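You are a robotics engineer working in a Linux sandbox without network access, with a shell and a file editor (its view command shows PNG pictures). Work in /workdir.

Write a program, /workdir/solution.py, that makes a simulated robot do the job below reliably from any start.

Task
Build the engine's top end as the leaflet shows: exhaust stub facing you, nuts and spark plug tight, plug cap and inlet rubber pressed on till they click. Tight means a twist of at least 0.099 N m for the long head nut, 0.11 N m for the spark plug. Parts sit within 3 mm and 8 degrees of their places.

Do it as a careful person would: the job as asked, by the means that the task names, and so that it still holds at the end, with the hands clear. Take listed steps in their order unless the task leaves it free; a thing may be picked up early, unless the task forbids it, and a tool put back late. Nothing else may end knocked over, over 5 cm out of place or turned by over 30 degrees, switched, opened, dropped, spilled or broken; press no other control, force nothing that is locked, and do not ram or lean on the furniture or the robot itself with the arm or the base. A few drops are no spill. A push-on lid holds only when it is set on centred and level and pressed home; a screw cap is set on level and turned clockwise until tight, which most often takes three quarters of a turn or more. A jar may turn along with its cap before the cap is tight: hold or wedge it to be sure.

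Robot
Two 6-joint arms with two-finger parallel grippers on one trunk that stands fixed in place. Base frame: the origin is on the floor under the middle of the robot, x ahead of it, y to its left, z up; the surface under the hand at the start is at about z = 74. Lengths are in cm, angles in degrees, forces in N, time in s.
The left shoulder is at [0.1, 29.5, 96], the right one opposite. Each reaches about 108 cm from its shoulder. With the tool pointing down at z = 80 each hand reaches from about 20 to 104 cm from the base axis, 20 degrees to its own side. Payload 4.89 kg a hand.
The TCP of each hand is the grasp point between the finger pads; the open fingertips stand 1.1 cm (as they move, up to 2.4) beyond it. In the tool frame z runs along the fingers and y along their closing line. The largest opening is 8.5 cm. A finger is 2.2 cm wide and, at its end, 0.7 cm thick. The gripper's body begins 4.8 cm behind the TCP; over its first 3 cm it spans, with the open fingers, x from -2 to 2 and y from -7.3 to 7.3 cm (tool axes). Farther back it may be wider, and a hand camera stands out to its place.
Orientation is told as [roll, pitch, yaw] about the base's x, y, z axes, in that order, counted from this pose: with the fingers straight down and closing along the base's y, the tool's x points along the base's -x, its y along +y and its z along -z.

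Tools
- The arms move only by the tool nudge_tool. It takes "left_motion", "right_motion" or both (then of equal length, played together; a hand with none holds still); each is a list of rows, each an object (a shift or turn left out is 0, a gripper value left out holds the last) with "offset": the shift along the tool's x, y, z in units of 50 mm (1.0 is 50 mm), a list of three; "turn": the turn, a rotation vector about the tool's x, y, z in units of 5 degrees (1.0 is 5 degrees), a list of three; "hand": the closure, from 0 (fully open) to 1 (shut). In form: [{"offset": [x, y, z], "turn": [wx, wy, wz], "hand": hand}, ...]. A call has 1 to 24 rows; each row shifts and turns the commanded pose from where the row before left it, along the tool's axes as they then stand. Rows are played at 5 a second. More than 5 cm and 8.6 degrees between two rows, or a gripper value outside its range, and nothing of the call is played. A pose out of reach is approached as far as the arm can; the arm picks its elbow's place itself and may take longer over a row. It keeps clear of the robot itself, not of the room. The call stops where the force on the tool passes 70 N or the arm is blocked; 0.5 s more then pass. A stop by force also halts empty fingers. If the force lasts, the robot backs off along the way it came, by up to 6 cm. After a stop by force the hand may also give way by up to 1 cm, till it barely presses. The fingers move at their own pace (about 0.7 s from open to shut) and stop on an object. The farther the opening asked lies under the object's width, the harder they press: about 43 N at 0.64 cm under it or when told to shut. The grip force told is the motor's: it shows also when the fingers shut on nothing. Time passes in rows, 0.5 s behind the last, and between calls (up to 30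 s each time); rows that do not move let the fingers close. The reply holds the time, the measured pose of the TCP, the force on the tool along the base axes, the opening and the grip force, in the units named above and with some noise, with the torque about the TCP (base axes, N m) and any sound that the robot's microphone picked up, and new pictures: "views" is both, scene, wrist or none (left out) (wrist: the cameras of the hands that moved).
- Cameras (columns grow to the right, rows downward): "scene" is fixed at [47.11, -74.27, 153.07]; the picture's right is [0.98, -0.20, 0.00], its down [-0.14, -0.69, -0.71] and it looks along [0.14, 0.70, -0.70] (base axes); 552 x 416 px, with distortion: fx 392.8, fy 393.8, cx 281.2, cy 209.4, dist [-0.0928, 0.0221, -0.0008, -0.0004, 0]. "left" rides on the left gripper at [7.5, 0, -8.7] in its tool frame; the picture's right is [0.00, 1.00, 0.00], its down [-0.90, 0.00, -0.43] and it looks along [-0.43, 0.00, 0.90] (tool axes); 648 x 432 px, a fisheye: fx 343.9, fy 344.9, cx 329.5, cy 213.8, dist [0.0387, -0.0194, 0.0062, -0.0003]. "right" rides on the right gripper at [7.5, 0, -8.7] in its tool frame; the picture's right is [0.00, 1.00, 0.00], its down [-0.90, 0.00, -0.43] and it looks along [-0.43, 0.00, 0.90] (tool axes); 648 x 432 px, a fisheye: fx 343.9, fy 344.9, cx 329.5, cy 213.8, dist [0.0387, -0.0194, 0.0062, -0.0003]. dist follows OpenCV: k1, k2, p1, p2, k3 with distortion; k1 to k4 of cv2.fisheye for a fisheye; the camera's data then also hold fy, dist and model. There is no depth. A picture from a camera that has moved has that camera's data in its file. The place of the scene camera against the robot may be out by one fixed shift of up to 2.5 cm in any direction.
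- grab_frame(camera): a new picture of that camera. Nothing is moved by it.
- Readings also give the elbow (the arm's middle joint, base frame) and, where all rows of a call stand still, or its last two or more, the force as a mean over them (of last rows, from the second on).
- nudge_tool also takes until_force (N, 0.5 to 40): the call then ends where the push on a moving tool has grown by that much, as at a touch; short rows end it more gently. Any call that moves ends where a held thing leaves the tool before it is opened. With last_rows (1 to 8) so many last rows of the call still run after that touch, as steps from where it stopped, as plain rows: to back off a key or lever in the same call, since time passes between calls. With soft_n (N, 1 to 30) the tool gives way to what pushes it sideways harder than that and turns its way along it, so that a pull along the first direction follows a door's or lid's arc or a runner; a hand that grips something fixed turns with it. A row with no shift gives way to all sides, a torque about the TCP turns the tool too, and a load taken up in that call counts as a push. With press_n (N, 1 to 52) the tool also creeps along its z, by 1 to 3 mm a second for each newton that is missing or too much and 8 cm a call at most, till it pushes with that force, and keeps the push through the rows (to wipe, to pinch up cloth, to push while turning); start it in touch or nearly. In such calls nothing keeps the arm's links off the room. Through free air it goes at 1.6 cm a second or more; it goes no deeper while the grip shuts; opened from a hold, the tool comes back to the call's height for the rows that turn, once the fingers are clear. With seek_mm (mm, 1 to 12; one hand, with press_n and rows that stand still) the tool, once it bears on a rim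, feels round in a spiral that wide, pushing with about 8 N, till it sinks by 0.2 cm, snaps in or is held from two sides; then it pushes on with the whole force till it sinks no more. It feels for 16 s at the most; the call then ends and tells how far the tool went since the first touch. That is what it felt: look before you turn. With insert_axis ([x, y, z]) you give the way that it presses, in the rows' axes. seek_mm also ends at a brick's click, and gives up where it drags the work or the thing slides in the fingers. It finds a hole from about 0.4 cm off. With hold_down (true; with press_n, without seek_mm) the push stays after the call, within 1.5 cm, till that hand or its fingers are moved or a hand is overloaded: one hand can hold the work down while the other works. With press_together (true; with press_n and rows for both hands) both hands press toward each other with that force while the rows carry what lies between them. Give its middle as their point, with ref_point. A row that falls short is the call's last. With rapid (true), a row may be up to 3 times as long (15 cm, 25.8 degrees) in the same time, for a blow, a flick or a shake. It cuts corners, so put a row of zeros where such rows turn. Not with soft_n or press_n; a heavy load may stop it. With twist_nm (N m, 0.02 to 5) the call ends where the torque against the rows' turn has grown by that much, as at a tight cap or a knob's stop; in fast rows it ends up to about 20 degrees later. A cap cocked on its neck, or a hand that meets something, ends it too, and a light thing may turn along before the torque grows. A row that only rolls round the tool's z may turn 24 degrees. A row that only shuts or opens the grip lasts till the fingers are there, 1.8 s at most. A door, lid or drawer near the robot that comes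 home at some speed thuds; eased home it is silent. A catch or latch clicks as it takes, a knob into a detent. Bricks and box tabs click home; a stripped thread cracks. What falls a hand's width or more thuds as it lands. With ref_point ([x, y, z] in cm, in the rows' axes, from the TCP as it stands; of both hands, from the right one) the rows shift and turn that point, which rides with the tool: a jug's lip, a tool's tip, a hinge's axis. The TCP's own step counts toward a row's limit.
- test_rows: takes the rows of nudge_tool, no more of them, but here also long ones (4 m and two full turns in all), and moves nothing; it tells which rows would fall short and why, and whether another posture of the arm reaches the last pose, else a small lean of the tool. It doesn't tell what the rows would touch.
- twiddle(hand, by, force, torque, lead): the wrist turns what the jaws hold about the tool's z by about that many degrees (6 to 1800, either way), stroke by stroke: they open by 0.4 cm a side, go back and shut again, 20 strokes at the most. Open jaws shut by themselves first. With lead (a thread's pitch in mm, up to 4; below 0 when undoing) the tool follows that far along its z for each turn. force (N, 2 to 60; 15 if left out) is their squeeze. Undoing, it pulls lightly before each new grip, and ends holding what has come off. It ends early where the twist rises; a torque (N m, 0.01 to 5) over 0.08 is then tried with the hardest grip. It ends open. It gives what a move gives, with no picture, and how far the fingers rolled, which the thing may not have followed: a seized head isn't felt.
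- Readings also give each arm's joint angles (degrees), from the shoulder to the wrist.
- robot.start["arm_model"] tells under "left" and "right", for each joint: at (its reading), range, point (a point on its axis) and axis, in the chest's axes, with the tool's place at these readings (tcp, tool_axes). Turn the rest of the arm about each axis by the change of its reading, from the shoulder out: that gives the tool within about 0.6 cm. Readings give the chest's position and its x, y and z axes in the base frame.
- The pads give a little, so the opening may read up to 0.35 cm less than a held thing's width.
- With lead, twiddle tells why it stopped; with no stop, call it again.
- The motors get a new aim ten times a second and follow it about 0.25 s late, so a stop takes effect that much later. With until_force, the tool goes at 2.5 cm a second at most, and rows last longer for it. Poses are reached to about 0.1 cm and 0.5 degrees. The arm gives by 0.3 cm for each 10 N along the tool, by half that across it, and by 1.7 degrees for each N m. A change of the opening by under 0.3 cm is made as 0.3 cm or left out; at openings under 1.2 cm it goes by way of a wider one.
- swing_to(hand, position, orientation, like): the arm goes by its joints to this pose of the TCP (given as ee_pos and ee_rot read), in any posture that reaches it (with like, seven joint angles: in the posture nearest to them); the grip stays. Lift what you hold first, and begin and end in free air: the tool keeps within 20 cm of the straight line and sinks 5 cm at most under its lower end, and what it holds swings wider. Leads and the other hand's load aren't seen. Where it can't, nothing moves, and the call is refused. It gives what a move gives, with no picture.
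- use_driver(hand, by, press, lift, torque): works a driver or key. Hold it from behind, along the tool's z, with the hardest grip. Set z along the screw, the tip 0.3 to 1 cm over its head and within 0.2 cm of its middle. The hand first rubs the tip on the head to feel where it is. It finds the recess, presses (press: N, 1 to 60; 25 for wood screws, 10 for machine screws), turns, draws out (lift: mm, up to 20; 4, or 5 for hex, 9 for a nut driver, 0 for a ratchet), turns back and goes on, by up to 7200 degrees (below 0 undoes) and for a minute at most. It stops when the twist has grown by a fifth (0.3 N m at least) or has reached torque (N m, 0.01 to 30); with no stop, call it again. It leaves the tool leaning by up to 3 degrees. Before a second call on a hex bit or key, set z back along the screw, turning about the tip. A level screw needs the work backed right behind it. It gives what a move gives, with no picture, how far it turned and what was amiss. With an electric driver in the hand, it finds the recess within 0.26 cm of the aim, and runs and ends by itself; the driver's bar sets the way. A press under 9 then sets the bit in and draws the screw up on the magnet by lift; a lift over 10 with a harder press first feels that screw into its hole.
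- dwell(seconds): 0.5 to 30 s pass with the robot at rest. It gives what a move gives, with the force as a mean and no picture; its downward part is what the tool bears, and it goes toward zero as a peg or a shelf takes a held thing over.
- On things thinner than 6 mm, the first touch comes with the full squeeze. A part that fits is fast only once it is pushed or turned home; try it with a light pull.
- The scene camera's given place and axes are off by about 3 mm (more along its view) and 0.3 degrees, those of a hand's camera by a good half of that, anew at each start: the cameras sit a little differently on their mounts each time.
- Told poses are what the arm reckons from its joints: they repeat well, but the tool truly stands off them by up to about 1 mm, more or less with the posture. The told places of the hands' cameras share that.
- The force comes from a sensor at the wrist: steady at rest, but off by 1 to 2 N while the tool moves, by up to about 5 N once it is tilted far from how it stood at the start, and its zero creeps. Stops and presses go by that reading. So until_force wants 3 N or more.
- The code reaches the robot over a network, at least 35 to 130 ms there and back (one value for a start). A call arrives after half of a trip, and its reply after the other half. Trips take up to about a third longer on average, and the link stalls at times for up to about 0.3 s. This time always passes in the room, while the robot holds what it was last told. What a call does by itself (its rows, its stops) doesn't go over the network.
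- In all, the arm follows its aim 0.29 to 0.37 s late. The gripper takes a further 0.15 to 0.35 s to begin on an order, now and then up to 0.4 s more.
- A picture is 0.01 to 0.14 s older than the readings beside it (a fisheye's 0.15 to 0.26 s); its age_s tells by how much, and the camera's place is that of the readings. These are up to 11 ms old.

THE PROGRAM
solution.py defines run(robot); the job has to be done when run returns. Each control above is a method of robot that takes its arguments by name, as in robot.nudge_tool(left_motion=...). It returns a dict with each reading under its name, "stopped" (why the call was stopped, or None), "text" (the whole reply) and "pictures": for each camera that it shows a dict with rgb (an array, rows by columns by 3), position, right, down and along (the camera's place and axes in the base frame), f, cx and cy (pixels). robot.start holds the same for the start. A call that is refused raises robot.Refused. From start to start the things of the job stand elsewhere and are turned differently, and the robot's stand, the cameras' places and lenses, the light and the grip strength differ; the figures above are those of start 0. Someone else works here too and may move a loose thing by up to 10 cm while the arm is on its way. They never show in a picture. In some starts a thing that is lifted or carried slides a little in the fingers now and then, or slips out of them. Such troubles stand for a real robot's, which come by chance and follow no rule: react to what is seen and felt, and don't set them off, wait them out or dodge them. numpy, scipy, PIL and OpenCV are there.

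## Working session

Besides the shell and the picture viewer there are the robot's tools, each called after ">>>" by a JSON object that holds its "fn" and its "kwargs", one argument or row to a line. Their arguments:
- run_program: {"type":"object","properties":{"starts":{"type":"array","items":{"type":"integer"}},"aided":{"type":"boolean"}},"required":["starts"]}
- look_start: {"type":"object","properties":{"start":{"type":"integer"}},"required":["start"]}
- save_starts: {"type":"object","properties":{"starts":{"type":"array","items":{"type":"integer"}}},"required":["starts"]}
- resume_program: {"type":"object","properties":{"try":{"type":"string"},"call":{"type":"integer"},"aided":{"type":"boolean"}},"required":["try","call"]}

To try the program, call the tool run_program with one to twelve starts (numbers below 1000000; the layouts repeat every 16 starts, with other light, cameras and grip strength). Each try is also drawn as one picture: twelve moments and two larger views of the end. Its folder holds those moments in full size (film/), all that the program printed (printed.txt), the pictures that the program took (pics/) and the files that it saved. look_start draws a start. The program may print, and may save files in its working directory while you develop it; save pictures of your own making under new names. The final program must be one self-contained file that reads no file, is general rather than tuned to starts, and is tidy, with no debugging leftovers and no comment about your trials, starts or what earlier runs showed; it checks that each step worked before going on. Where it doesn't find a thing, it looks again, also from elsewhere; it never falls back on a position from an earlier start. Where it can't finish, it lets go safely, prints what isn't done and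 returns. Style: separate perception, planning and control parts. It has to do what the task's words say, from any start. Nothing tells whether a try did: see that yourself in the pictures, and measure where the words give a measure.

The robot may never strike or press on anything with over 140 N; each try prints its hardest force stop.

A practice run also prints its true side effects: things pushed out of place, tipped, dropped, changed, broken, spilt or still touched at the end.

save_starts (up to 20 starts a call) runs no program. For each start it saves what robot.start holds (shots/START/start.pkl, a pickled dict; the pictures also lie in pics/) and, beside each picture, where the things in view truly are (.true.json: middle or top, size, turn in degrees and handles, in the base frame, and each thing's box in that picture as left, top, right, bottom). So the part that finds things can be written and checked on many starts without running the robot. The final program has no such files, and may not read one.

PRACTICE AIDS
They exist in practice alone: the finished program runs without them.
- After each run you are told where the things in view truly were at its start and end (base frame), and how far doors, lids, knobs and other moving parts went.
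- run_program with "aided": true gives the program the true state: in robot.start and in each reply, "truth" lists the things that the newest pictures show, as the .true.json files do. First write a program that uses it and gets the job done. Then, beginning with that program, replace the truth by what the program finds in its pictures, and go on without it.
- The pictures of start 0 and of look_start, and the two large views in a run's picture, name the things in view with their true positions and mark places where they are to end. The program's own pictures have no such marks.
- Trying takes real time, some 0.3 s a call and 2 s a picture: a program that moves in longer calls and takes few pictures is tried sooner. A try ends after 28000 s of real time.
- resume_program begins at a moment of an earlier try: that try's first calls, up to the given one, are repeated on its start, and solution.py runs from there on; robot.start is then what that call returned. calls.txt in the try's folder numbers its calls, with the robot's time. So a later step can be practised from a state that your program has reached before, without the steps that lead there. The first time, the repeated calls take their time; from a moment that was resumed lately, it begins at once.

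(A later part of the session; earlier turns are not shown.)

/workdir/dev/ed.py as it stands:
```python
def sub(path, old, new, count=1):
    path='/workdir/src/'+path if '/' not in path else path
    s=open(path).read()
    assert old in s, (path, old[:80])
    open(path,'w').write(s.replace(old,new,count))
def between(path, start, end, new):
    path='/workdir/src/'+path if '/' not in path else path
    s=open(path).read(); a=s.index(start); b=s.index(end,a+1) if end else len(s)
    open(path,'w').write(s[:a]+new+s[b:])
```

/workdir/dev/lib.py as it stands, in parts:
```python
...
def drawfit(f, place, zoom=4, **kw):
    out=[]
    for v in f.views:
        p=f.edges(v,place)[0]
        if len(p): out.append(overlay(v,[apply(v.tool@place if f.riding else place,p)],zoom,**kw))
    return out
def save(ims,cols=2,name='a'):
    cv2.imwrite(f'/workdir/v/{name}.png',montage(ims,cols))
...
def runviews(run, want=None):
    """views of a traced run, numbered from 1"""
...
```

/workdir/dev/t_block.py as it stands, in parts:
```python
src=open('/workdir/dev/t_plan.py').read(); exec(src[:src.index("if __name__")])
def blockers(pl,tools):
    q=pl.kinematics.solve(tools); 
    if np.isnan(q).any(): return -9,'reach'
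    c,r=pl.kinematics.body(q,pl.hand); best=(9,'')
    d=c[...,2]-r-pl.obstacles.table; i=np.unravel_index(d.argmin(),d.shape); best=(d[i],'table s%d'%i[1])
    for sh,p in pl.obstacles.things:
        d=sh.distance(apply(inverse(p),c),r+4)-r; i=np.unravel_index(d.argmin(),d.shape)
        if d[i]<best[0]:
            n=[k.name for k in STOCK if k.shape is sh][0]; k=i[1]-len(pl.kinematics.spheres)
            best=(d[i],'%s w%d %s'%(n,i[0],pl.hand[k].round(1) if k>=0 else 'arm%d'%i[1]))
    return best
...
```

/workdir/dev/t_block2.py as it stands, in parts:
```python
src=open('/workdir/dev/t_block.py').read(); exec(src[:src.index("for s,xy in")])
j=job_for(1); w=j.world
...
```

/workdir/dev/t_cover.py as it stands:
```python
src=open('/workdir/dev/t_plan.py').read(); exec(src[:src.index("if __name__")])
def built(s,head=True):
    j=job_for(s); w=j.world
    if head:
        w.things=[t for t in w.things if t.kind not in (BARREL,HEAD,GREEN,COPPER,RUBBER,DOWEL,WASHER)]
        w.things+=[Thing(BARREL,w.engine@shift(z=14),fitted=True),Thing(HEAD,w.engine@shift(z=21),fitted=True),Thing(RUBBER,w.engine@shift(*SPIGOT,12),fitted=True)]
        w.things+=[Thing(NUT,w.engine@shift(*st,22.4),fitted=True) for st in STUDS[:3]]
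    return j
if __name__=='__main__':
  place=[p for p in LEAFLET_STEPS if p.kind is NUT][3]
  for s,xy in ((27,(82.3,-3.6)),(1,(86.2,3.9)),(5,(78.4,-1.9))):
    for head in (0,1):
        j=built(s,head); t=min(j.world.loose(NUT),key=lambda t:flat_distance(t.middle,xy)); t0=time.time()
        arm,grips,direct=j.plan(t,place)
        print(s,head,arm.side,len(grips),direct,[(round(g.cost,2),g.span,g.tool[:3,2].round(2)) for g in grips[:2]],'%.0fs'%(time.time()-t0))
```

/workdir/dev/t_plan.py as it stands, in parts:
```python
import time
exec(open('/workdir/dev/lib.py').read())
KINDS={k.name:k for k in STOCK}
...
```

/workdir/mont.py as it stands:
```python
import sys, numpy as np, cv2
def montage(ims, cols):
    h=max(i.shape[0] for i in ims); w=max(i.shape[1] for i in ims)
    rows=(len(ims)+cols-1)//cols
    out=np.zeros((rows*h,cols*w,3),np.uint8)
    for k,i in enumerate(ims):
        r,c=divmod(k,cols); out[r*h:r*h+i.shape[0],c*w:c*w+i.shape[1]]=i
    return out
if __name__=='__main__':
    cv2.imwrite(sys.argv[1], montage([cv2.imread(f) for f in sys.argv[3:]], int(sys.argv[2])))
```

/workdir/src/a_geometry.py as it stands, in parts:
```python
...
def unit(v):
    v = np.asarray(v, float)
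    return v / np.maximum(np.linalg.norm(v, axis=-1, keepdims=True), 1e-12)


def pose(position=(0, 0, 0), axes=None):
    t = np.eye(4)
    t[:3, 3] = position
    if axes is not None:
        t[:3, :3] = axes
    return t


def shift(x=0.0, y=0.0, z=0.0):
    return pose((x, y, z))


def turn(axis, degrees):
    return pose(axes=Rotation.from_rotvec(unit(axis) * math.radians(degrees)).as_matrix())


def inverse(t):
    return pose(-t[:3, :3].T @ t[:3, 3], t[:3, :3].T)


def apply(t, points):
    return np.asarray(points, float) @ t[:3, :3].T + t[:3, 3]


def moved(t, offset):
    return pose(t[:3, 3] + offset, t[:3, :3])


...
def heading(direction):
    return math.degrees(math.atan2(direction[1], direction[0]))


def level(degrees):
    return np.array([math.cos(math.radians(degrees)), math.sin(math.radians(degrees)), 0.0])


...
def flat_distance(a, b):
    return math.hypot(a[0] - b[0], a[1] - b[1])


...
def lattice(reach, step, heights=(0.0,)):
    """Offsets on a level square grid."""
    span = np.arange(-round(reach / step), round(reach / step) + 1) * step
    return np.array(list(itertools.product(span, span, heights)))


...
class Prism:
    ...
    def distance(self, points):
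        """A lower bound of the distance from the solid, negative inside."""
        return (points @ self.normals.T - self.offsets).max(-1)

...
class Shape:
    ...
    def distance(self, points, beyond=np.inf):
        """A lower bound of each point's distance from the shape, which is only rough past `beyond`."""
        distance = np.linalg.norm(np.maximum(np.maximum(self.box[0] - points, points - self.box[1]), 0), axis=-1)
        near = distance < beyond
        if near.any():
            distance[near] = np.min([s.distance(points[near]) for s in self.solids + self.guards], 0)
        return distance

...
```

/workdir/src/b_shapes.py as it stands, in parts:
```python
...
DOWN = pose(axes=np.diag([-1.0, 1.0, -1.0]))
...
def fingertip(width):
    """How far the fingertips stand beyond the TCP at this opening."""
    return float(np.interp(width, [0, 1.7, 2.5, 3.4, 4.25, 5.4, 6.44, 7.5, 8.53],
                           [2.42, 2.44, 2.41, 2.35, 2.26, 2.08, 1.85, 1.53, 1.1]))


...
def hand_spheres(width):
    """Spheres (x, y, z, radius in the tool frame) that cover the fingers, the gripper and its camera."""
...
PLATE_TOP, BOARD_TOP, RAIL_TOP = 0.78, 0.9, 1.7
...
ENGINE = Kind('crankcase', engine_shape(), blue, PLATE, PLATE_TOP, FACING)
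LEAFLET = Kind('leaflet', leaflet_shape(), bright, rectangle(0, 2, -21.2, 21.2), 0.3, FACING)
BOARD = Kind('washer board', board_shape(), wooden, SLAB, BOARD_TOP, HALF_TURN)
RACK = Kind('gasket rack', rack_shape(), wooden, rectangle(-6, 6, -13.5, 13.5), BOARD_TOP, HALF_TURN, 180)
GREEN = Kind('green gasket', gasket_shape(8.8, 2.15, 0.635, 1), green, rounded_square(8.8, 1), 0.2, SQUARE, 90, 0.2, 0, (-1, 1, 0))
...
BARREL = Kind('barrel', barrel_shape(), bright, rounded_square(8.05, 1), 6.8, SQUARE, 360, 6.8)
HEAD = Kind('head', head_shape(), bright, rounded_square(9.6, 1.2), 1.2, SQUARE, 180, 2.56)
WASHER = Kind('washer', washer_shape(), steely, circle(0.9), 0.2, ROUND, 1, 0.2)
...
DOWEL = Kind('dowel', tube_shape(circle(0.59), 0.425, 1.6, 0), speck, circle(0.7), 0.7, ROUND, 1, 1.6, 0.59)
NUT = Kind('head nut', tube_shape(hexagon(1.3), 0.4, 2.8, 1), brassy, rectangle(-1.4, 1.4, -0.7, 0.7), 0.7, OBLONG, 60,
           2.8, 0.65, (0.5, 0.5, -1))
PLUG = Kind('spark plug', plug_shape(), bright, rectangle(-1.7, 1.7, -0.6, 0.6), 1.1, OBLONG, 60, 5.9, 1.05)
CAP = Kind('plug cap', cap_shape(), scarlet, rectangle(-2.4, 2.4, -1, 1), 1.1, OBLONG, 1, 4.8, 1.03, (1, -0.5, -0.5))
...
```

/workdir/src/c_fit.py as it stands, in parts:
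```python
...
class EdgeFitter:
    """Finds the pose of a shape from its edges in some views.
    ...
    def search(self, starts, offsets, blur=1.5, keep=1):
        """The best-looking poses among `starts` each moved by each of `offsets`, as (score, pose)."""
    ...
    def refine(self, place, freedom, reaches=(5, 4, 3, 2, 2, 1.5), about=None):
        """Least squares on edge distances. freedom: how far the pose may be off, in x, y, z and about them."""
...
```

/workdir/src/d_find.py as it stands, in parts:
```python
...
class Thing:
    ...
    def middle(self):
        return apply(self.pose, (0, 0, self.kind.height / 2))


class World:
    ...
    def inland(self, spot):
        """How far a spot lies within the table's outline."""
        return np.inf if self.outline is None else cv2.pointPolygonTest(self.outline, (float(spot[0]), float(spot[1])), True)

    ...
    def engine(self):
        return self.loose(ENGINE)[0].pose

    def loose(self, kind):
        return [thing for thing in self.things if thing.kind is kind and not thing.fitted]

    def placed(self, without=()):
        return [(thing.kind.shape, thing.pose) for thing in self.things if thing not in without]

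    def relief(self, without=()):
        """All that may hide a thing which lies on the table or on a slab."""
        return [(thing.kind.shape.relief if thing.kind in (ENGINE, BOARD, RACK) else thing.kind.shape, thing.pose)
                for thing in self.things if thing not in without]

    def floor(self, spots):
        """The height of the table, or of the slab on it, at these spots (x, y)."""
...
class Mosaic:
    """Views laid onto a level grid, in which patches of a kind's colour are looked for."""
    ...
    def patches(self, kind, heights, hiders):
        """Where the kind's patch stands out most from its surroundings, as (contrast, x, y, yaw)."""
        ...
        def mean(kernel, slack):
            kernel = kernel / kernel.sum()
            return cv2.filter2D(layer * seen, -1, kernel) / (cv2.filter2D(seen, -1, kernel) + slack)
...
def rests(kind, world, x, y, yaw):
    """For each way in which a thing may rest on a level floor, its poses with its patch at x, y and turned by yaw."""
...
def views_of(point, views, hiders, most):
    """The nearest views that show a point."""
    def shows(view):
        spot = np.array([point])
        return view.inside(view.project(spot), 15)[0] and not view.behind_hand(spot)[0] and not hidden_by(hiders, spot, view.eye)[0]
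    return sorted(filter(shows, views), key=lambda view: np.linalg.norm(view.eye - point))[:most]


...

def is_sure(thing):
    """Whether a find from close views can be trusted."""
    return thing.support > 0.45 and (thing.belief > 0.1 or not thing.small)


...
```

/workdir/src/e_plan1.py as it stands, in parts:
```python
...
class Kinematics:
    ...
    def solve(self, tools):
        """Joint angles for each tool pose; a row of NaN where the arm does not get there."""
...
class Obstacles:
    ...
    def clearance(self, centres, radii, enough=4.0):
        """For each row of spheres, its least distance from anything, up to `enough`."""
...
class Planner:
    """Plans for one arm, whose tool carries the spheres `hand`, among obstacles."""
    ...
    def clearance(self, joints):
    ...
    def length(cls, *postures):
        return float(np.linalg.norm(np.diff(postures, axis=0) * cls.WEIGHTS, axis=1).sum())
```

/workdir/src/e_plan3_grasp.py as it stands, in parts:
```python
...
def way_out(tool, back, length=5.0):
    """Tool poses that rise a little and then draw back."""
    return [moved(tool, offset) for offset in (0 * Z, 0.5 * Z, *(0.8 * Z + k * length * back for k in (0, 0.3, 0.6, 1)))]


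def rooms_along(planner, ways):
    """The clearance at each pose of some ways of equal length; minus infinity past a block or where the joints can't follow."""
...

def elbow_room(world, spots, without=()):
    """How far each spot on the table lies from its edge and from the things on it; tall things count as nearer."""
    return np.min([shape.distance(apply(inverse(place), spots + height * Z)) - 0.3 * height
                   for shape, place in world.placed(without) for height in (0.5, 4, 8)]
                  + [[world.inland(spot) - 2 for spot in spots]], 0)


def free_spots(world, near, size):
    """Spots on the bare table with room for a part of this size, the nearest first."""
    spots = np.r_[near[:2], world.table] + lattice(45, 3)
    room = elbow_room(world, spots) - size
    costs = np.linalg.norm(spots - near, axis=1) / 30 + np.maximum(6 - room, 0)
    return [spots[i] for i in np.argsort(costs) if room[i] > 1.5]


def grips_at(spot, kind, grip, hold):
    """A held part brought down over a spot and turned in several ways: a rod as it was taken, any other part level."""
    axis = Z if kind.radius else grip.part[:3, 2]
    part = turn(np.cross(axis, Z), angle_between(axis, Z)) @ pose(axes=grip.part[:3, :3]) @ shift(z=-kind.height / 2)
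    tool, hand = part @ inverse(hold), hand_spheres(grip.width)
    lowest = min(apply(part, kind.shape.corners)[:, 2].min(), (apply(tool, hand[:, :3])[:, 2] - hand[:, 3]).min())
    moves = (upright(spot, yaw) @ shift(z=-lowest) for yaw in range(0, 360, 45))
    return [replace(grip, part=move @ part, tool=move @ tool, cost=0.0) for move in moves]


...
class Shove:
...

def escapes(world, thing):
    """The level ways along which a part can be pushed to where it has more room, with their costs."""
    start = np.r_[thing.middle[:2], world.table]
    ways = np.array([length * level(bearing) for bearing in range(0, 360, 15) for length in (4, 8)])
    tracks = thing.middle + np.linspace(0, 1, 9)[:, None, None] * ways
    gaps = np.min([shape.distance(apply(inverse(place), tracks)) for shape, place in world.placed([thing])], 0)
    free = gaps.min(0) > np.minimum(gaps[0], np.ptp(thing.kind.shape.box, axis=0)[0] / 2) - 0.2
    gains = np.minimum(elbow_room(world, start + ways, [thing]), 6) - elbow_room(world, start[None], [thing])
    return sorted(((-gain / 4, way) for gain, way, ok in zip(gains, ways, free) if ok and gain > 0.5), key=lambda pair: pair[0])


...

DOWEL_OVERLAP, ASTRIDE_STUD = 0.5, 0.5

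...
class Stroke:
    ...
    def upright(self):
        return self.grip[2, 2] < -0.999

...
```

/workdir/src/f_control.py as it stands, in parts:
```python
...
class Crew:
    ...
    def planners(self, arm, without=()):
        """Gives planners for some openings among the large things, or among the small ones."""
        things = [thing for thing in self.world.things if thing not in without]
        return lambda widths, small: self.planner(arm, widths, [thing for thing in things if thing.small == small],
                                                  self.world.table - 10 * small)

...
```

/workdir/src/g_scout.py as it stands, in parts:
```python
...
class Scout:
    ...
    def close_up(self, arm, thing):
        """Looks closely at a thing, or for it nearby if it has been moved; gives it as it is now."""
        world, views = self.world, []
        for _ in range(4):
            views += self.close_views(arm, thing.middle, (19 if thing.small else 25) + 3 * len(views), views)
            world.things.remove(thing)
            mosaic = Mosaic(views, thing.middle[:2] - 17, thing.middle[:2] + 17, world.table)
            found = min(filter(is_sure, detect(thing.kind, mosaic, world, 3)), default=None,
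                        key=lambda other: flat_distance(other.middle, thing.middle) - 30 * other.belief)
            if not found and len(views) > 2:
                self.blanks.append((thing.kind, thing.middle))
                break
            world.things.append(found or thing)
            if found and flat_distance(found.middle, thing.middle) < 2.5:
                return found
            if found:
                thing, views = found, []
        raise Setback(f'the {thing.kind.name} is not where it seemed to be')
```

```bash
cd /workdir && cat > /tmp/e8.py <<'E'
exec(open('/workdir/dev/ed.py').read())
G='e_plan3_grasp.py'
between(G,"def elbow_room","def grips_at",'''def free_spots(world, near, size):
    """Spots on the bare table, clear of its edge and of the things on it, the nearest first."""
    spots = np.r_[near[:2], world.table] + lattice(45, 3)
    room = np.min([shape.distance(apply(inverse(place), spots + height * Z)) - 0.3 * height
                   for shape, place in world.placed() for height in (0.5, 4, 8)]
                  + [[world.inland(spot) - 2 for spot in spots]], 0) - size
    costs = np.linalg.norm(spots - near, axis=1) / 30 + np.maximum(6 - room, 0)
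    return [spots[i] for i in np.argsort(costs) if room[i] > 1.5]


''')
between(G,"def escapes","DOWEL_OVERLAP, ASTRIDE",'''def openness(planner, spot):
    """The share of some plain grips in which the hand can come to a spot."""
    tools = [upright(spot, yaw) @ turn(Y, lean) @ DOWN @ shift(z=-3.5) for yaw in range(0, 360, 30) for lean in (-30, 0, 30)]
    return float(np.mean(planner.clearance(planner.kinematics.solve(tools)) > 0.2))


def escapes(planner, world, thing):
    """The level ways along which a part can be pushed to where the hand gets at it, with their costs."""
    found = []
    for bearing in np.arange(0, 360, 22.5):
        track = thing.middle + np.outer(np.arange(13), level(bearing))
        gaps = np.min([shape.distance(apply(inverse(place), track)) for shape, place in world.placed([thing])], 0)
        free = gaps > min(gaps[0], np.ptp(thing.kind.shape.box, axis=0)[0] / 2) - 0.2
        ends = [(length / 30 - 2 * math.sqrt(openness(planner, track[length])), length) for length in (4, 8, 12)
                if free[:length + 1].all() and world.inland(track[length]) > 6]
        if ends and min(ends)[0] < 0:
            found.append((min(ends)[0], min(ends)[1] * level(bearing)))
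    return found


def shoves_for(planner_for, world, thing, joints):
    """The ways in which the shut fingers can push or rake a part out of a corner, the best first."""
    corners, hand, planner = apply(thing.pose, thing.kind.shape.corners), hand_spheres(0.0), planner_for((0.0,), False)
    bottom = max(corners[:, 2].min(), float(world.floor(thing.middle))) + 0.2
    slants = [(0, 0), *itertools.product(range(0, 360, 20), (20, 35, 48, 58))]
    ways, options = escapes(planner, world, thing), []
    for (bearing, slant), spin in itertools.product(slants, range(0, 360, 45)):
        tool = turn(level(bearing), slant) @ DOWN @ turn(Z, spin) @ shift(z=-fingertip(0))
        centres = apply(tool, hand[:, :3])
        undersides = centres[:, 2] - hand[:, 3]
        low = undersides - undersides.min() < max(corners[:, 2].max() - bottom, 0.1)
        for cost, way in ways:
            ahead = unit(way)
            behind = (centres @ ahead + hand[:, 3])[low].max() - ((corners - thing.middle) @ ahead).min() + 0.3
            tip, left = np.r_[thing.middle[:2], bottom - undersides.min()] - behind * ahead, ahead[[1, 0, 2]] * [-1, 1, 0]
            options += [Shove(moved(tool, tip + aside * left), way, Z, cost + slant / 100 + abs(aside)) for aside in (0, -0.6, 0.6)]
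    rooms = planner.clearance(planner.kinematics.solve([shove.tool for shove in options]))
    options = sorted(itertools.compress(options, rooms > 0), key=lambda shove: shove.cost)[:600]
    options = [replace(shove, back=back) for shove in options for back in (Z, -shove.tool[:3, 2])]
    if not options:
        return []
    rooms, postures = rooms_along(planner, [way_out(shove.tool, shove.back)[::-1] + shove.way for shove in options])
    return sorted((replace(shove, cost=shove.cost + 3 * max(0, 0.2 - room.min()) + max(map(strain, posture))
                           + Planner.length(joints, posture[0]) / 1500)
                   for shove, room, posture in zip(options, rooms, postures) if room.min() > 0), key=lambda shove: shove.cost)


''')
E
python3 /tmp/e8.py && cat > dev/t_shove.py <<'E'
src=open('/workdir/dev/t_cover.py').read(); exec(src[:src.rindex("if __name__")])
for s,xy in ((1,(86.2,3.9)),(27,(82.3,-3.6)),(5,(78.4,-1.9))):
    j=built(s,1); w=j.world; t=min(w.loose(NUT),key=lambda t:flat_distance(t.middle,xy))
    if s==1: t.pose=pose((86.4,3.7,75.05))@turn(Z,-12)@turn(Y,110)@shift(z=-1.4)
    for arm in j.crew.arms:
        print(s,t.middle-w.engine[:3,3],[(round(float(c),1),*wy.round(0).tolist()[:2]) for c,wy in escapes(j.crew.planners(arm,[t])((0.0,),False),w,t)[:16]])
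        t0=time.time(); S=shoves_for(j.crew.planners(arm,[t]),w,t,arm.joints)
        print('  ',arm.side,len(S),'%.0fs'%(time.time()-t0))
        for x in S[:3]: print('     %.2f'%x.cost,x.sweep.round(1),'z',x.tool[:3,2].round(2),'y',x.tool[:3,1].round(2),'tip',(apply(x.tool,(0,0,2.42))-t.middle).round(1),x.back.round(1))
E
OMP_NUM_THREADS=1 python3 dev/t_shove.py
```

```text
1 [6.933 0.75  1.05 ] [(-0.4, 8.0, 0.0), (-0.4, 7.0, 3.0), (-0.4, 8.0, 8.0), (-0.9, 3.0, 7.0), (-0.5, 0.0, 8.0), (-0.2, 6.0, -6.0), (-0.2, 7.0, -3.0)]
   left 0 2s
1 [6.933 0.75  1.05 ] [(-0.2, 8.0, 0.0), (-0.2, -0.0, -8.0), (-0.8, 5.0, -11.0), (-0.3, 8.0, -8.0), (-0.2, 7.0, -3.0)]
   right 0 2s
27 [ 7.819 -6.448  0.651] [(-0.2, 7.0, 3.0), (-0.3, 3.0, 3.0), (-0.3, 2.0, 4.0), (-0.3, 0.0, 12.0)]
   left 4 2s
     1.32 [ 0. 12.  0.] z [-0.25 -0.7  -0.67] y [ 0.75 -0.58  0.31] tip [ 0.6 -4.   0.5] [0. 0. 1.]
     1.33 [ 0. 12.  0.] z [-0.25 -0.7  -0.67] y [ 0.75 -0.58  0.31] tip [ 0.6 -4.   0.5] [0.3 0.7 0.7]
     1.38 [ 0. 12.  0.] z [-0.29 -0.8  -0.53] y [-0.78  0.52 -0.36] tip [ 0.6 -4.1  0.7] [0. 0. 1.]
27 [ 7.819 -6.448  0.651] [(-1.1, 4.0, 0.0), (-0.5, 4.0, 2.0), (-0.3, 3.0, 3.0), (-0.3, 2.0, 4.0), (-0.3, 0.0, 4.0), (-1.1, -0.0, -12.0), (-1.2, 5.0, -11.0), (-1.2, 6.0, -6.0), (-1.1, 7.0, -3.0)]
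   right 303 6s
     -0.71 [ -0. -12.   0.] z [-0.2   0.54 -0.82] y [-0.73 -0.64 -0.24] tip [0.  3.8 0.3] [0. 0. 1.]
     -0.71 [ -0. -12.   0.] z [-0.2   0.54 -0.82] y [-0.73 -0.64 -0.24] tip [0.  3.8 0.3] [ 0.2 -0.5  0.8]
     -0.59 [ -0. -12.   0.] z [-0.2   0.54 -0.82] y [ 0.65 -0.55 -0.52] tip [0.  3.7 0.2] [ 0.2 -0.5  0.8]
5 [-6.041 -4.949  1.395] [(-0.8, 0.0, 12.0), (-1.1, -5.0, 11.0), (-1.3, -8.0, 8.0), (-1.4, -11.0, 5.0), (-1.4, -8.0, 0.0), (-1.2, -8.0, -8.0), (-1.1, -5.0, -11.0), (-0.7, -0.0, -4.0)]
   left 653 10s
     -0.57 [-8.5  8.5  0. ] z [ 0.29  0.8  -0.53] y [-0.95  0.15 -0.29] tip [-3.1  3.1  1.8] [0. 0. 1.]
     -0.48 [-4.6 11.1  0. ] z [ 0.56 -0.1  -0.82] y [0.82 0.03 0.56] tip [ 1.3 -3.1  0.1] [-0.6  0.1  0.8]
     -0.48 [-4.6 11.1  0. ] z [ 0.56 -0.1  -0.82] y [0.82 0.03 0.56] tip [ 1.3 -3.1  0.1] [0. 0. 1.]
5 [-6.041 -4.949  1.395] [(-0.5, 0.0, 12.0), (-0.8, -5.0, 11.0), (-1.2, -8.0, 8.0), (-1.3, -11.0, 5.0), (-1.4, -8.0, 0.0), (-1.4, -8.0, -8.0), (-1.3, -5.0, -11.0), (-0.8, -0.0, -4.0)]
   right 731 11s
     -0.68 [ -4.6 -11.1   0. ] z [ 0.73 -0.42 -0.53] y [0.6  0.77 0.22] tip [0.1 0.3 2. ] [0. 0. 1.]
     -0.68 [ -4.6 -11.1   0. ] z [ 0.55 -0.65 -0.53] y [ 0.73  0.68 -0.07] tip [-0.7 -1.7  2.2] [-0.5  0.6  0.5]
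     -0.68 [ -4.6 -11.1   0. ] z [ 0.73 -0.42 -0.53] y [0.6  0.77 0.22] tip [0.1 0.3 2. ] [-0.7  0.4  0.5]
```

```bash
cd /workdir && cat > dev/t_shove2.py <<'E'
src=open('/workdir/dev/t_cover.py').read(); exec(src[:src.rindex("if __name__")])
src=open('/workdir/dev/t_block.py').read(); exec(src[src.index("def blockers"):src.index("for s,xy in")])
for head in (0,1):
  j=built(1,head); w=j.world; t=min(w.loose(NUT),key=lambda t:flat_distance(t.middle,(86.2,3.9)))
  print('engine yaw',heading(w.engine[:3,0]))
  for arm in j.crew.arms:
    pl=j.crew.planners(arm,[t])((0.0,),False)
    for tip in ((7.6,-2,.9),(7.6,-1,.9),(7.6,0.75,2.0),(7.6,2.7,.9),(7.6,4,.9),(9.5,0.75,.9)):
        O=list(itertools.product(range(0,360,10),range(0,71,7),range(0,360,20)))
        tools=[pose(w.engine[:3,3]+tip)@turn(level(b),sl)@DOWN@turn(Z,sp)@shift(z=-2.42) for b,sl,sp in O] if 'base' not in dir() else [moved(b,w.engine[:3,3]+tip) for b in base]
        base=[moved(b,-(w.engine[:3,3]+tip)) for b in tools]
        c=pl.clearance(pl.kinematics.solve(tools)); i=c.argmax()
        print(head,arm.side,tip,'%.2f'%c[i],(c>0).sum(),'z',tools[i][:3,2].round(2),'x',tools[i][:3,0].round(2),blockers(pl,[tools[i]])[1],arm.kinematics.solve(tools[i])[0].round(0))
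E
OMP_NUM_THREADS=1 python3 dev/t_shove2.py
```

```text
engine yaw -0.010673119630114391
0 left (7.6, -2, 0.9) 0.40 21 z [-0.23 -0.63 -0.74] x [-0.94  0.34  0.  ] table s38 [  7.  77.  25.  91.  49. -17.]
0 left (7.6, -1, 0.9) 0.47 34 z [-0.2  -0.54 -0.82] x [-0.94  0.34  0.  ] table s38 [  8.  75.  29.  95.  56. -15.]
0 left (7.6, 0.75, 2.0) 1.10 119 z [-0.23 -0.63 -0.74] x [ 0.88  0.19 -0.43] crankcase w0 [ 0.  -0.7  1.   0.8] [   5.   75.   29.   91.   50. -159.]
0 left (7.6, 2.7, 0.9) 0.50 149 z [-0.23 -0.27 -0.93] x [-0.93  0.36  0.12] crankcase w0 [ 0.7 -0.4  2.   0.4] [ 10.  81.  11.  81.  72. -12.]
0 left (7.6, 4, 0.9) 0.51 238 z [-0.18 -0.31 -0.93] x [ 0.47  0.81 -0.36] table s71 [   9.   73.   28.   93.   70. -113.]
0 left (9.5, 0.75, 0.9) 0.63 134 z [-0.12 -0.34 -0.93] x [-0.94  0.34  0.  ] table s38 [ 10.  76.  22.  94.  69. -10.]
0 right (7.6, -2, 0.9) 0.47 13 z [-0.2   0.54 -0.82] x [0.94 0.34 0.  ] table s36 [ 10.  77.  23.  94.  56. 168.]
0 right (7.6, -1, 0.9) 0.47 13 z [-0.2   0.54 -0.82] x [0.94 0.34 0.  ] table s36 [ 10.  79.  21.  93.  56. 168.]
0 right (7.6, 0.75, 2.0) 0.93 16 z [-0.26  0.71 -0.66] x [ 0.86 -0.13 -0.49] crankcase w0 [0.  0.7 1.  0.8] [   9.   84.   12.   84.   42. -157.]
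0 right (7.6, 2.7, 0.9) -0.16 0 z [-0.14  0.82 -0.56] x [ 0.9  -0.12 -0.41] crankcase w0 [ 0.   5.7 -6.9  1.4] [   8.   78.   35.  110.   34. -153.]
0 right (7.6, 4, 0.9) -0.32 0 z [-0.14  0.82 -0.56] x [ 0.71 -0.31 -0.64] crankcase w0 [ -3.9   0.  -10.    2. ] [   9.   79.   33.  110.   34. -132.]
0 right (9.5, 0.75, 0.9) 0.37 26 z [-0.06  0.35 -0.93] x [ 0.76 -0.59 -0.27] crankcase w0 [ -3.9   0.  -10.    2. ] [  15.   81.   13.   96.   69. -125.]
engine yaw -0.010673119630114391
1 left (7.6, -2, 0.9) 0.40 20 z [-0.23 -0.63 -0.74] x [-0.94  0.34  0.  ] table s38 [  7.  77.  25.  91.  49. -17.]
1 left (7.6, -1, 0.9) 0.47 32 z [-0.2  -0.54 -0.82] x [-0.94  0.34  0.  ] table s38 [  8.  75.  29.  95.  56. -15.]
1 left (7.6, 0.75, 2.0) 1.10 112 z [-0.23 -0.63 -0.74] x [ 0.88  0.19 -0.43] crankcase w0 [ 0.  -0.7  1.   0.8] [   5.   75.   29.   91.   50. -159.]
1 left (7.6, 2.7, 0.9) 0.50 133 z [-0.23 -0.27 -0.93] x [-0.93  0.36  0.12] crankcase w0 [ 0.7 -0.4  2.   0.4] [ 10.  81.  11.  81.  72. -12.]
1 left (7.6, 4, 0.9) 0.51 230 z [-0.18 -0.31 -0.93] x [ 0.47  0.81 -0.36] table s71 [   9.   73.   28.   93.   70. -113.]
1 left (9.5, 0.75, 0.9) 0.63 119 z [-0.12 -0.34 -0.93] x [ 0.94 -0.34 -0.  ] table s69 [ 10.  77.  22.  94.  69. 170.]
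1 right (7.6, -2, 0.9) 0.47 12 z [-0.2   0.54 -0.82] x [0.94 0.34 0.  ] table s36 [ 10.  77.  23.  94.  56. 168.]
1 right (7.6, -1, 0.9) 0.47 13 z [-0.2   0.54 -0.82] x [0.94 0.34 0.  ] table s36 [ 10.  79.  21.  93.  56. 168.]
1 right (7.6, 0.75, 2.0) 0.93 14 z [-0.26  0.71 -0.66] x [ 0.86 -0.13 -0.49] crankcase w0 [0.  0.7 1.  0.8] [   9.   84.   12.   84.   42. -157.]
1 right (7.6, 2.7, 0.9) -0.16 0 z [-0.14  0.82 -0.56] x [ 0.9  -0.12 -0.41] crankcase w0 [ 0.   5.7 -6.9  1.4] [   8.   78.   35.  110.   34. -153.]
1 right (7.6, 4, 0.9) -0.32 0 z [-0.14  0.82 -0.56] x [ 0.71 -0.31 -0.64] crankcase w0 [ -3.9   0.  -10.    2. ] [   9.   79.   33.  110.   34. -132.]
1 right (9.5, 0.75, 0.9) 0.37 21 z [-0.1   0.56 -0.82] x [ 0.99  0.03 -0.1 ] table s38 [  11.   78.   24.  103.   55. -169.]
```

```bash
cd /workdir && cat > /tmp/e9.py <<'E'
exec(open('/workdir/dev/ed.py').read())
G='e_plan3_grasp.py'
between(G,"def shoves_for","DOWEL_OVERLAP, ASTRIDE",'''def slants_at(planner, spot):
    """Some poses of the shut fingers, with their tips at the origin, in which the hand can come near a spot."""
    tools = np.array([turn(level(bearing), slant) @ DOWN @ turn(Z, spin) @ shift(z=-fingertip(0))
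                      for slant in range(7, 57, 7) for bearing in range(0, 360, 10) for spin in range(0, 360, 20)])
    fitting = np.zeros(len(tools), bool)
    for bearing in range(0, 360, 90):
        fitting[~fitting] = planner.clearance(planner.kinematics.solve(pose(spot + 0.7 * level(bearing)) @ tools[~fitting])) > 0.3
    return tools[fitting][::fitting.sum() // 150 + 1]


def shoves_for(planner_for, world, thing, joints):
    """The ways in which the shut fingers can push or rake a part out of a corner, the best first."""
    planner, hand = planner_for((0.0,), False), hand_spheres(0.0)
    bottom = max(apply(thing.pose, thing.kind.shape.corners)[:, 2].min(), float(world.floor(thing.middle))) + 0.2
    ways, distances, options = escapes(planner, world, thing), np.arange(12, 0, -0.4), []
    for tool in slants_at(planner, thing.middle + Z):
        centres = apply(tool, hand[:, :3])
        tip = np.r_[thing.middle[:2], bottom - (centres[:, 2] - hand[:, 3]).min()]
        for (cost, way), aside in itertools.product(ways, (0, -0.7, 0.7) if tip[2] < bottom + 0.9 else ()):
            tips = tip + aside * unit(np.cross(Z, way)) - np.outer(distances, unit(way))
            touching = (thing.kind.shape.distance(apply(inverse(thing.pose), tips[:, None] + centres), 3) - hand[:, 3]).min(1) < 0.2
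            if touching.any() and not touching[0]:
                options.append(Shove(moved(tool, tips[np.argmax(touching) - 1]), way, Z, cost + 1 + tool[2, 2] + abs(aside)))
    rooms = planner.clearance(planner.kinematics.solve([shove.tool for shove in options]))
    options = sorted(itertools.compress(options, rooms > 0), key=lambda shove: shove.cost)[:600]
    options = [replace(shove, back=back) for shove in options for back in (Z, -shove.tool[:3, 2])]
    if not options:
        return []
    rooms, postures = rooms_along(planner, [way_out(shove.tool, shove.back)[::-1] + shove.way for shove in options])
    return sorted((replace(shove, cost=shove.cost + 3 * max(0, 0.2 - room.min()) + max(map(strain, posture))
                           + Planner.length(joints, posture[0]) / 1500)
                   for shove, room, posture in zip(options, rooms, postures) if room.min() > 0), key=lambda shove: shove.cost)


''')
E
python3 /tmp/e9.py; sed -i 's/^        print(s,t.middle-w.engine.*$//' dev/t_shove.py; OMP_NUM_THREADS=1 python3 dev/t_shove.py
```

```text
   left 15 5s
     0.90 [0. 8. 0.] z [-0.23 -0.63 -0.74] y [ 0.69 -0.65  0.33] tip [ 0.7 -2.8  0. ] [0. 0. 1.]
     0.91 [0. 8. 0.] z [-0.23 -0.63 -0.74] y [ 0.56  0.54 -0.63] tip [ 0.7 -3.2 -0.1] [0. 0. 1.]
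     0.92 [0. 8. 0.] z [-0.23 -0.63 -0.74] y [-0.56 -0.54  0.63] tip [ 0.7 -3.2 -0.1] [0. 0. 1.]
   right 0 4s
   left 12 4s
     0.27 [ 0. 12.  0.] z [-0.26 -0.71 -0.66] y [-0.53 -0.46  0.71] tip [ 0.  -4.   0.4] [0. 0. 1.]
     0.28 [ 0. 12.  0.] z [-0.26 -0.71 -0.66] y [-0.53 -0.46  0.71] tip [ 0.  -4.   0.4] [0.3 0.7 0.7]
     0.39 [ 0. 12.  0.] z [-0.28 -0.78 -0.56] y [-0.5  -0.38  0.78] tip [ 0.  -4.   0.4] [0. 0. 1.]
   right 636 9s
     -0.94 [ -0. -12.   0.] z [-0.16  0.44 -0.88] y [-0.66 -0.71 -0.23] tip [0.  3.6 0.2] [ 0.2 -0.4  0.9]
     -0.94 [ -0. -12.   0.] z [-0.16  0.44 -0.88] y [-0.66 -0.71 -0.23] tip [0.  3.6 0.2] [0. 0. 1.]
     -0.94 [ -0. -12.   0.] z [-0.16  0.44 -0.88] y [ 0.3  -0.83 -0.47] tip [ 0.   4.4 -0.1] [ 0.2 -0.4  0.9]
   left 559 10s
     -0.65 [-4.6 11.1  0. ] z [ 0.66 -0.12 -0.74] y [-0.75 -0.22 -0.63] tip [ 1.2 -3.   0.3] [0. 0. 1.]
     -0.65 [-4.6 11.1  0. ] z [ 0.66 -0.12 -0.74] y [-0.75 -0.22 -0.63] tip [ 1.2 -3.   0.3] [-0.7  0.1  0.7]
     -0.56 [-4.6 11.1  0. ] z [ 0.75 -0.   -0.66] y [-0.65 -0.17 -0.74] tip [ 1.2 -3.   0.2] [0. 0. 1.]
   right 489 11s
     -0.56 [-0. -4.  0.] z [ 0.54  0.2  -0.82] y [0.82 0.11 0.56] tip [0.  3.2 0.1] [-0.5 -0.2  0.8]
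     -0.50 [-0. -4.  0.] z [ 0.66  0.12 -0.74] y [-0.67  0.53 -0.51] tip [0.  3.2 0.4] [0. 0. 1.]
     -0.49 [-0. -4.  0.] z [ 0.66  0.12 -0.74] y [-0.67  0.53 -0.51] tip [0.  3.2 0.4] [-0.7 -0.1  0.7]
```

```bash
cd /workdir && cat > /tmp/e10.py <<'E'
exec(open('/workdir/dev/ed.py').read())
D='d_find.py'
between(D,"def best_fit","def leanings",'''def pixel_size(fitter, place):
    return np.mean([np.linalg.norm(view.eye - place[:3, 3]) / view.focal[0] for view in fitter.views])


def best_fit(fitter, starts, reach, freedom, heights=(0.0,)):
    """The best fit that grows from any of the starting poses, each of which may be off by `reach`."""
    pixel = pixel_size(fitter, starts[0])
    blur = 1.5 if reach < 20 * pixel else 3.0
    rough = fitter.search(starts, lattice(reach, max(1.4 * blur * pixel, reach / 14), heights), blur, keep=3)
    return max((fitter.refine(place, freedom) for score, place in rough if score > 0.8 * rough[0][0] - 1e-9),
               key=lambda fit: fit.support)


def tumbles(kind, step=20):
    """Poses with the part's middle at the origin that cover all the ways in which it may lie."""
    slants = range(0, 181 if kind in (BARREL, HEAD, PLUG, CAP) else 91, step)
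    return [turn(level(bearing), slant) @ turn(Z, yaw) @ shift(z=-kind.height / 2) for slant in slants
            for bearing in np.linspace(0, 360, round(360 / step * math.sin(math.radians(slant))) + 1, endpoint=False)
            for yaw in np.arange(0, 1 if kind.radius else kind.period, 18)]


def wobbles(kind, place, degrees):
    """A pose, and the same turned both ways about each of the part's axes."""
    middle = place @ shift(z=kind.height / 2)
    return [place] + [middle @ turn(axis, a) @ shift(z=-kind.height / 2) for axis in (X, Y, Z) for a in (-degrees, degrees)]


def fit_tumbled(kind, fitter, centre, reach, rise):
    """Fits a part that lies at any slant, with its middle within `reach` beside a point and `rise` above or below it."""
    pixel = pixel_size(fitter, pose(centre))
    step = max(np.linalg.norm(np.ptp(kind.shape.box, axis=0)) / 13, 0.3)
    found = fitter.search([pose(centre) @ tumble for tumble in tumbles(kind)], lattice(reach, step, np.arange(-rise, rise + 0.1, step)),
                          round(step / pixel / 1.5), keep=12)
    for share, keep in ((0.5, 8), (0.35, 5), (0.2, 3)):
        starts = [wobble for _, place in found for wobble in wobbles(kind, place, 18 * share)]
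        found = fitter.search(starts, share * step * lattice(1, 1, (-1, 0, 1)), max(1, round(share * step / pixel / 1.3)), keep)
    starts = [place @ turn(Z, a) for _, place in found for a in ((0, 20, 40) if kind.period == 60 else (0,))]
    return max((fitter.refine(place, (0.5, 0.5, 0.5, 8, 8, 8)) for place in starts), key=lambda fit: fit.support)


''')
E
python3 /tmp/e10.py; cat > dev/t_tumb.py <<'E'
import time
exec(open('/workdir/dev/lib.py').read())
ims=[]
for run,ns in (('021_start36',(39,40)),('021_start36',(39,40,41,42)),('021_start45',(37,38)),('021_start45',(37,38,39,40))):
    V=runviews(run,set(ns)); vs=[V[n] for n in ns]; w=vs[0].world; kind=GREEN
    t=w.loose(kind)[0]; w.things.remove(t)
    m=Mosaic(vs,t.middle[:2]-17,t.middle[:2]+17,74); hid=w.relief([x for x in w.things if x.kind in (BOARD,RACK)])
    P=m.patches(kind,74+1.7,hid)[:3]; print(run,np.round(P,2).tolist())
    f=EdgeFitter(kind.shape,vs,kind.tint,hid); t0=time.time()
    r=fit_tumbled(kind,f,np.r_[P[0][1:3],77],4,2.5); print('  ',r.support,r.count,r.pose[:3,3],r.pose[:3,2],'low',apply(r.pose,kind.shape.corners)[:,2].min(),'%.0fs'%(time.time()-t0))
    ims+=drawfit(f,r.pose,2)[:2]
save(ims,4)
E
OMP_NUM_THREADS=1 python3 dev/t_tumb.py
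```

```text
021_start36 [[0.46, 69.18, 17.2, 48.0]]
   0.47368421052631576 14 [67.747 18.753 73.856] [-0.811  0.465  0.354] low 68.6178602035858 8s
021_start36 [[0.44, 69.18, 17.2, 48.0]]
   0.758 995 [70.399 15.959 77.502] [ 0.661 -0.458  0.595] low 73.96063172207327 17s
021_start45 [[0.57, 90.53, 23.36, 30.0]]
   0.9488372093023256 640 [90.596 23.421 75.581] [-0.181 -0.079  0.98 ] low 74.62225650495711 8s
021_start45 [[0.55, 90.53, 23.36, 30.0]]
   0.9416342412451362 1280 [90.614 23.439 75.54 ] [-0.181 -0.074  0.981] low 74.57841930488281 17s
```

View /workdir/v/a.png

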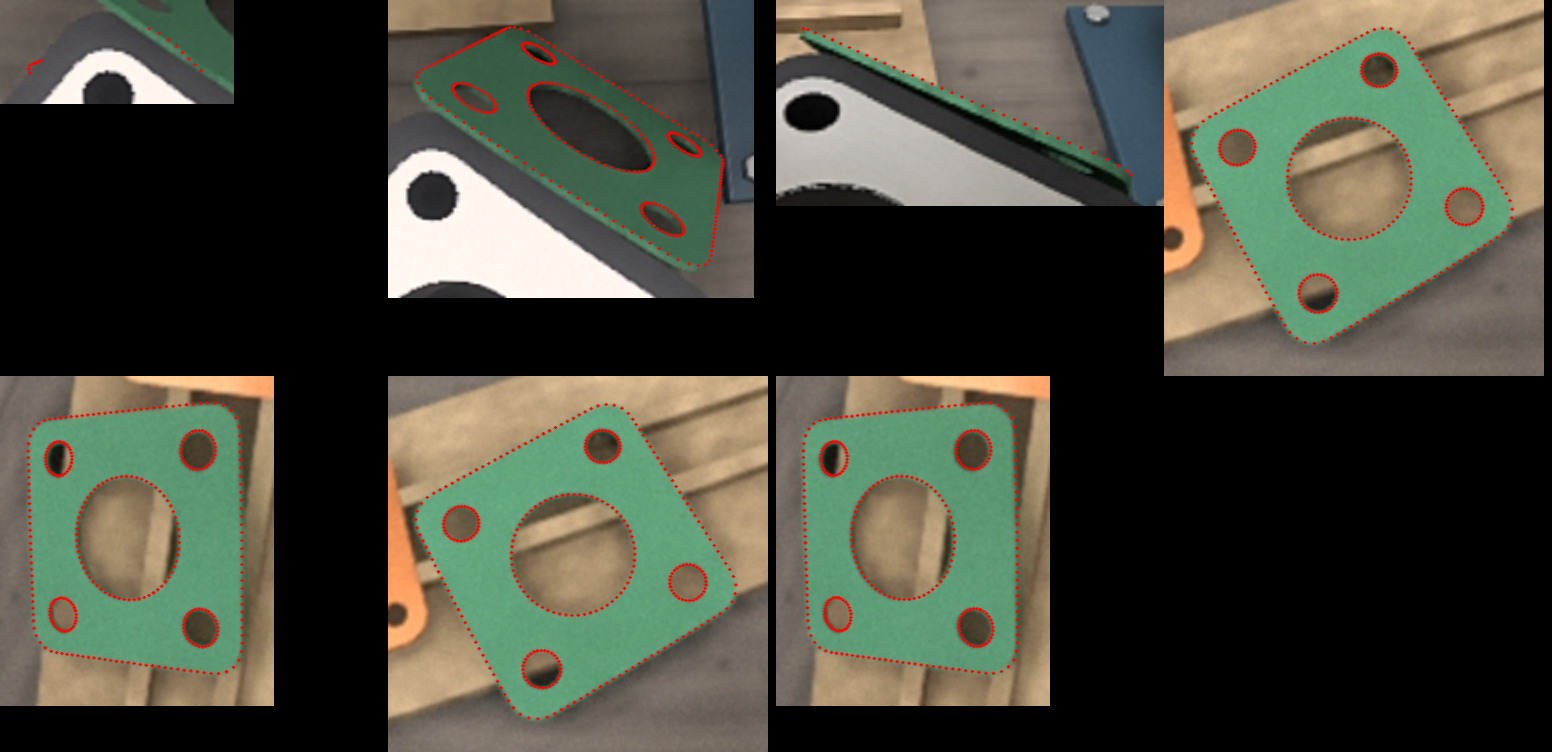

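```bash
cd /workdir && cat > /tmp/e11.py <<'E'
exec(open('/workdir/dev/ed.py').read())
D='d_find.py'
between(D,"def tumbles","def wobbles",'''def tumbles(kind, step=20):
    """Poses that cover all the ways in which a part may lie, with its middle over the origin and its lowest point level with it."""
    slants = range(0, 181 if kind in (BARREL, HEAD, PLUG, CAP) else 91, step)
    poses = [turn(level(bearing), slant) @ turn(Z, yaw) @ shift(z=-kind.height / 2) for slant in slants
             for bearing in np.linspace(0, 360, round(360 / step * math.sin(math.radians(slant))) + 1, endpoint=False)
             for yaw in np.arange(0, 1 if kind.radius else kind.period, 18)]
    return [shift(z=-apply(place, kind.shape.corners)[:, 2].min()) @ place for place in poses]


''')
between(D,"def fit_tumbled","def is_sure",'''def fit_tumbled(kind, views, hiders, spot, reach, floors):
    """Fits a part that lies at any slant within `reach` of a spot (x, y), with its lowest point near one of these heights."""
    fitter, centre = EdgeFitter(kind.shape, views, kind.tint, hiders), shift(*spot, floors[0])
    pixel, step = pixel_size(fitter, centre), max(np.linalg.norm(np.ptp(kind.shape.box, axis=0)) / 13, 0.3)
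    found = EdgeFitter(kind.shape, views, kind.tint).search(
        [centre @ tumble for tumble in tumbles(kind)], lattice(reach, step, np.subtract(floors, floors[0])), round(step / pixel / 1.5), 12)
    for share, keep in ((0.5, 8), (0.35, 5), (0.2, 3)):
        starts = [wobble for _, place in found for wobble in wobbles(kind, place, 18 * share)]
        found = fitter.search(starts, share * step * lattice(1, 1, (-1, 0, 1)), max(1, round(share * step / pixel / 1.3)), keep)
    starts = [place @ turn(Z, a) for _, place in found for a in ((0, 20, 40) if kind.period == 60 else (0,))]
    fits = [fitter.refine(place, (0.5, 0.5, 0.5, 8, 8, 8)) for place in starts]
    return max((replace(fit, support=fit.support * min(1, fit.count / (0.4 * len(kind.shape.points)))) for fit in fits),
               key=lambda fit: fit.support)


def fit_loose(kind, views, world, spot, reach, hiders, leaning):
    """Fits a thing that rests near spot (x, y, yaw): on a level floor, or `leaning` if that suits the pictures far better."""
    fitter = EdgeFitter(kind.shape, views, kind.tint, hiders)
    best = max((best_fit(fitter, starts, reach, (0.5, 0.5, 0.03, 0.3, 0.3, 8)) for starts in rests(kind, world, *spot)),
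               key=lambda fit: fit.support)
    if leaning and best.support < (0.85 if kind.radius else 0.65):
        small = kind.radius or kind is WASHER
        floors = world.table + np.arange(0, RAIL_TOP + 0.1, 0.42 if small else 0.85)
        tumbled = fit_tumbled(kind, views, hiders, spot[:2], 1.5 if small else 4, floors)
        if tumbled.support > max(best.support + 0.1, 0.68 if small else 0.5) and apply(tumbled.pose, kind.shape.corners)[:, 2].min() > world.table - 0.4:
            return tumbled
    return best


def detect(kind, mosaic, world, most, near=None):
    """Things that may be of this kind and are not known yet, the likeliest first. Close views give a point to look `near`."""
    ignored = [thing for thing in world.things if thing.kind in (BOARD, RACK) and kind.height < 0.5]
    hiders = world.relief(ignored)
    heights = world.floor(mosaic.grid) if kind.radius else world.table + (RAIL_TOP if kind.height == 0.2 else 0)
    patches = [patch for patch in mosaic.patches(kind, heights, hiders) if kind is LEAFLET or world.inland(patch[1:3]) > 0]
    if near is not None:
        patches.sort(key=lambda patch: -patch[0] * (1 + 5 / (1 + flat_distance(patch[1:3], near) ** 2 / 4)))
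    things = []
    for contrast, x, y, yaw in patches[:most]:
        views = views_of((x, y, world.floor((x, y)) + kind.patch_height + 0.3), mosaic.views, hiders, 4)
        if views:
            fit = fit_loose(kind, views, world, (x, y, yaw), {ENGINE: 5, LEAFLET: 8}.get(kind, 1.2), hiders, near is not None)
            thing = Thing(kind, fit.pose, contrast, fit.support)
            if not kind.radius or all(shape.distance(apply(inverse(place), [thing.middle]))[0] > 0.7 * kind.radius for shape, place in hiders):
                things.append(thing)
                if near is not None and is_sure(thing) and flat_distance(thing.middle, near) < 1:
                    break
    return sorted(things, key=lambda thing: -thing.belief)


''')
sub('g_scout.py',"detect(thing.kind, mosaic, world, 3))","detect(thing.kind, mosaic, world, 3, thing.middle))")
E
python3 /tmp/e11.py; cat > dev/t_close.py <<'E'
import time
exec(open('/workdir/dev/lib.py').read())
def close(run,ns,kind,near=None,draw=2):
    V=runviews(run,set(ns)); vs=[V[n] for n in ns]; w=vs[0].world
    aim=vs[0].eye+vs[0].camera[:3,2]*(vs[0].eye[2]-75)/-vs[0].camera[2,2]
    t=min(w.loose(kind),key=lambda t:flat_distance(t.middle,near or aim)); w.things.remove(t); t0=time.time()
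    m=Mosaic(vs,t.middle[:2]-17,t.middle[:2]+17,74); F=detect(kind,m,w,3,t.middle)
    print(run,ns,kind.name,t.middle.round(1),'%.0fs'%(time.time()-t0),'; '.join('%s z%.2f c%.2f s%.2f %s'%(f.middle.round(1),f.pose[2,2],f.contrast,f.support,'SURE'*int(is_sure(f))) for f in F))
    return drawfit(EdgeFitter(kind.shape,vs,kind.tint,w.relief()),F[0].pose,2 if not kind.radius and kind is not WASHER else 5)[:draw] if F else []
if __name__=='__main__':
    ims=[]
    for a in (('021_start36',(39,40),GREEN),('021_start45',(37,38),GREEN),('021_start34',(160,161),PLUG),('021_start34',(25,26),DOWEL),('021_start34',(25,26,27,28),DOWEL)): ims+=close(*a)
    save(ims,5)
E
OMP_NUM_THREADS=1 python3 dev/t_close.py; grep -h "detect.*z0\.[1-9]\|detect.*z-0\.[1-9]" runs/021_*/log.txt -c
```

```text
021_start36 (39, 40) green gasket [76.4 18.4 75. ] 0s 
021_start45 (37, 38) green gasket [92.  20.9 75. ] 4s [90.6 23.4 75.7] z0.98 c0.57 s0.95 SURE
021_start34 (160, 161) spark plug [85.6  9.2 75. ] 4s [85.5  9.1 75. ] z-0.00 c0.50 s0.68 SURE
021_start34 (25, 26) dowel [67.  -6.7 74.6] 4s [67.1 -7.  74.6] z0.00 c0.14 s0.50 
021_start34 (25, 26, 27, 28) dowel [67.  -6.7 74.6] 7s [67.1 -6.7 74.6] z-0.00 c0.12 s0.66 
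4
11
4
7
4
4
2
4
2
2
1
6
```

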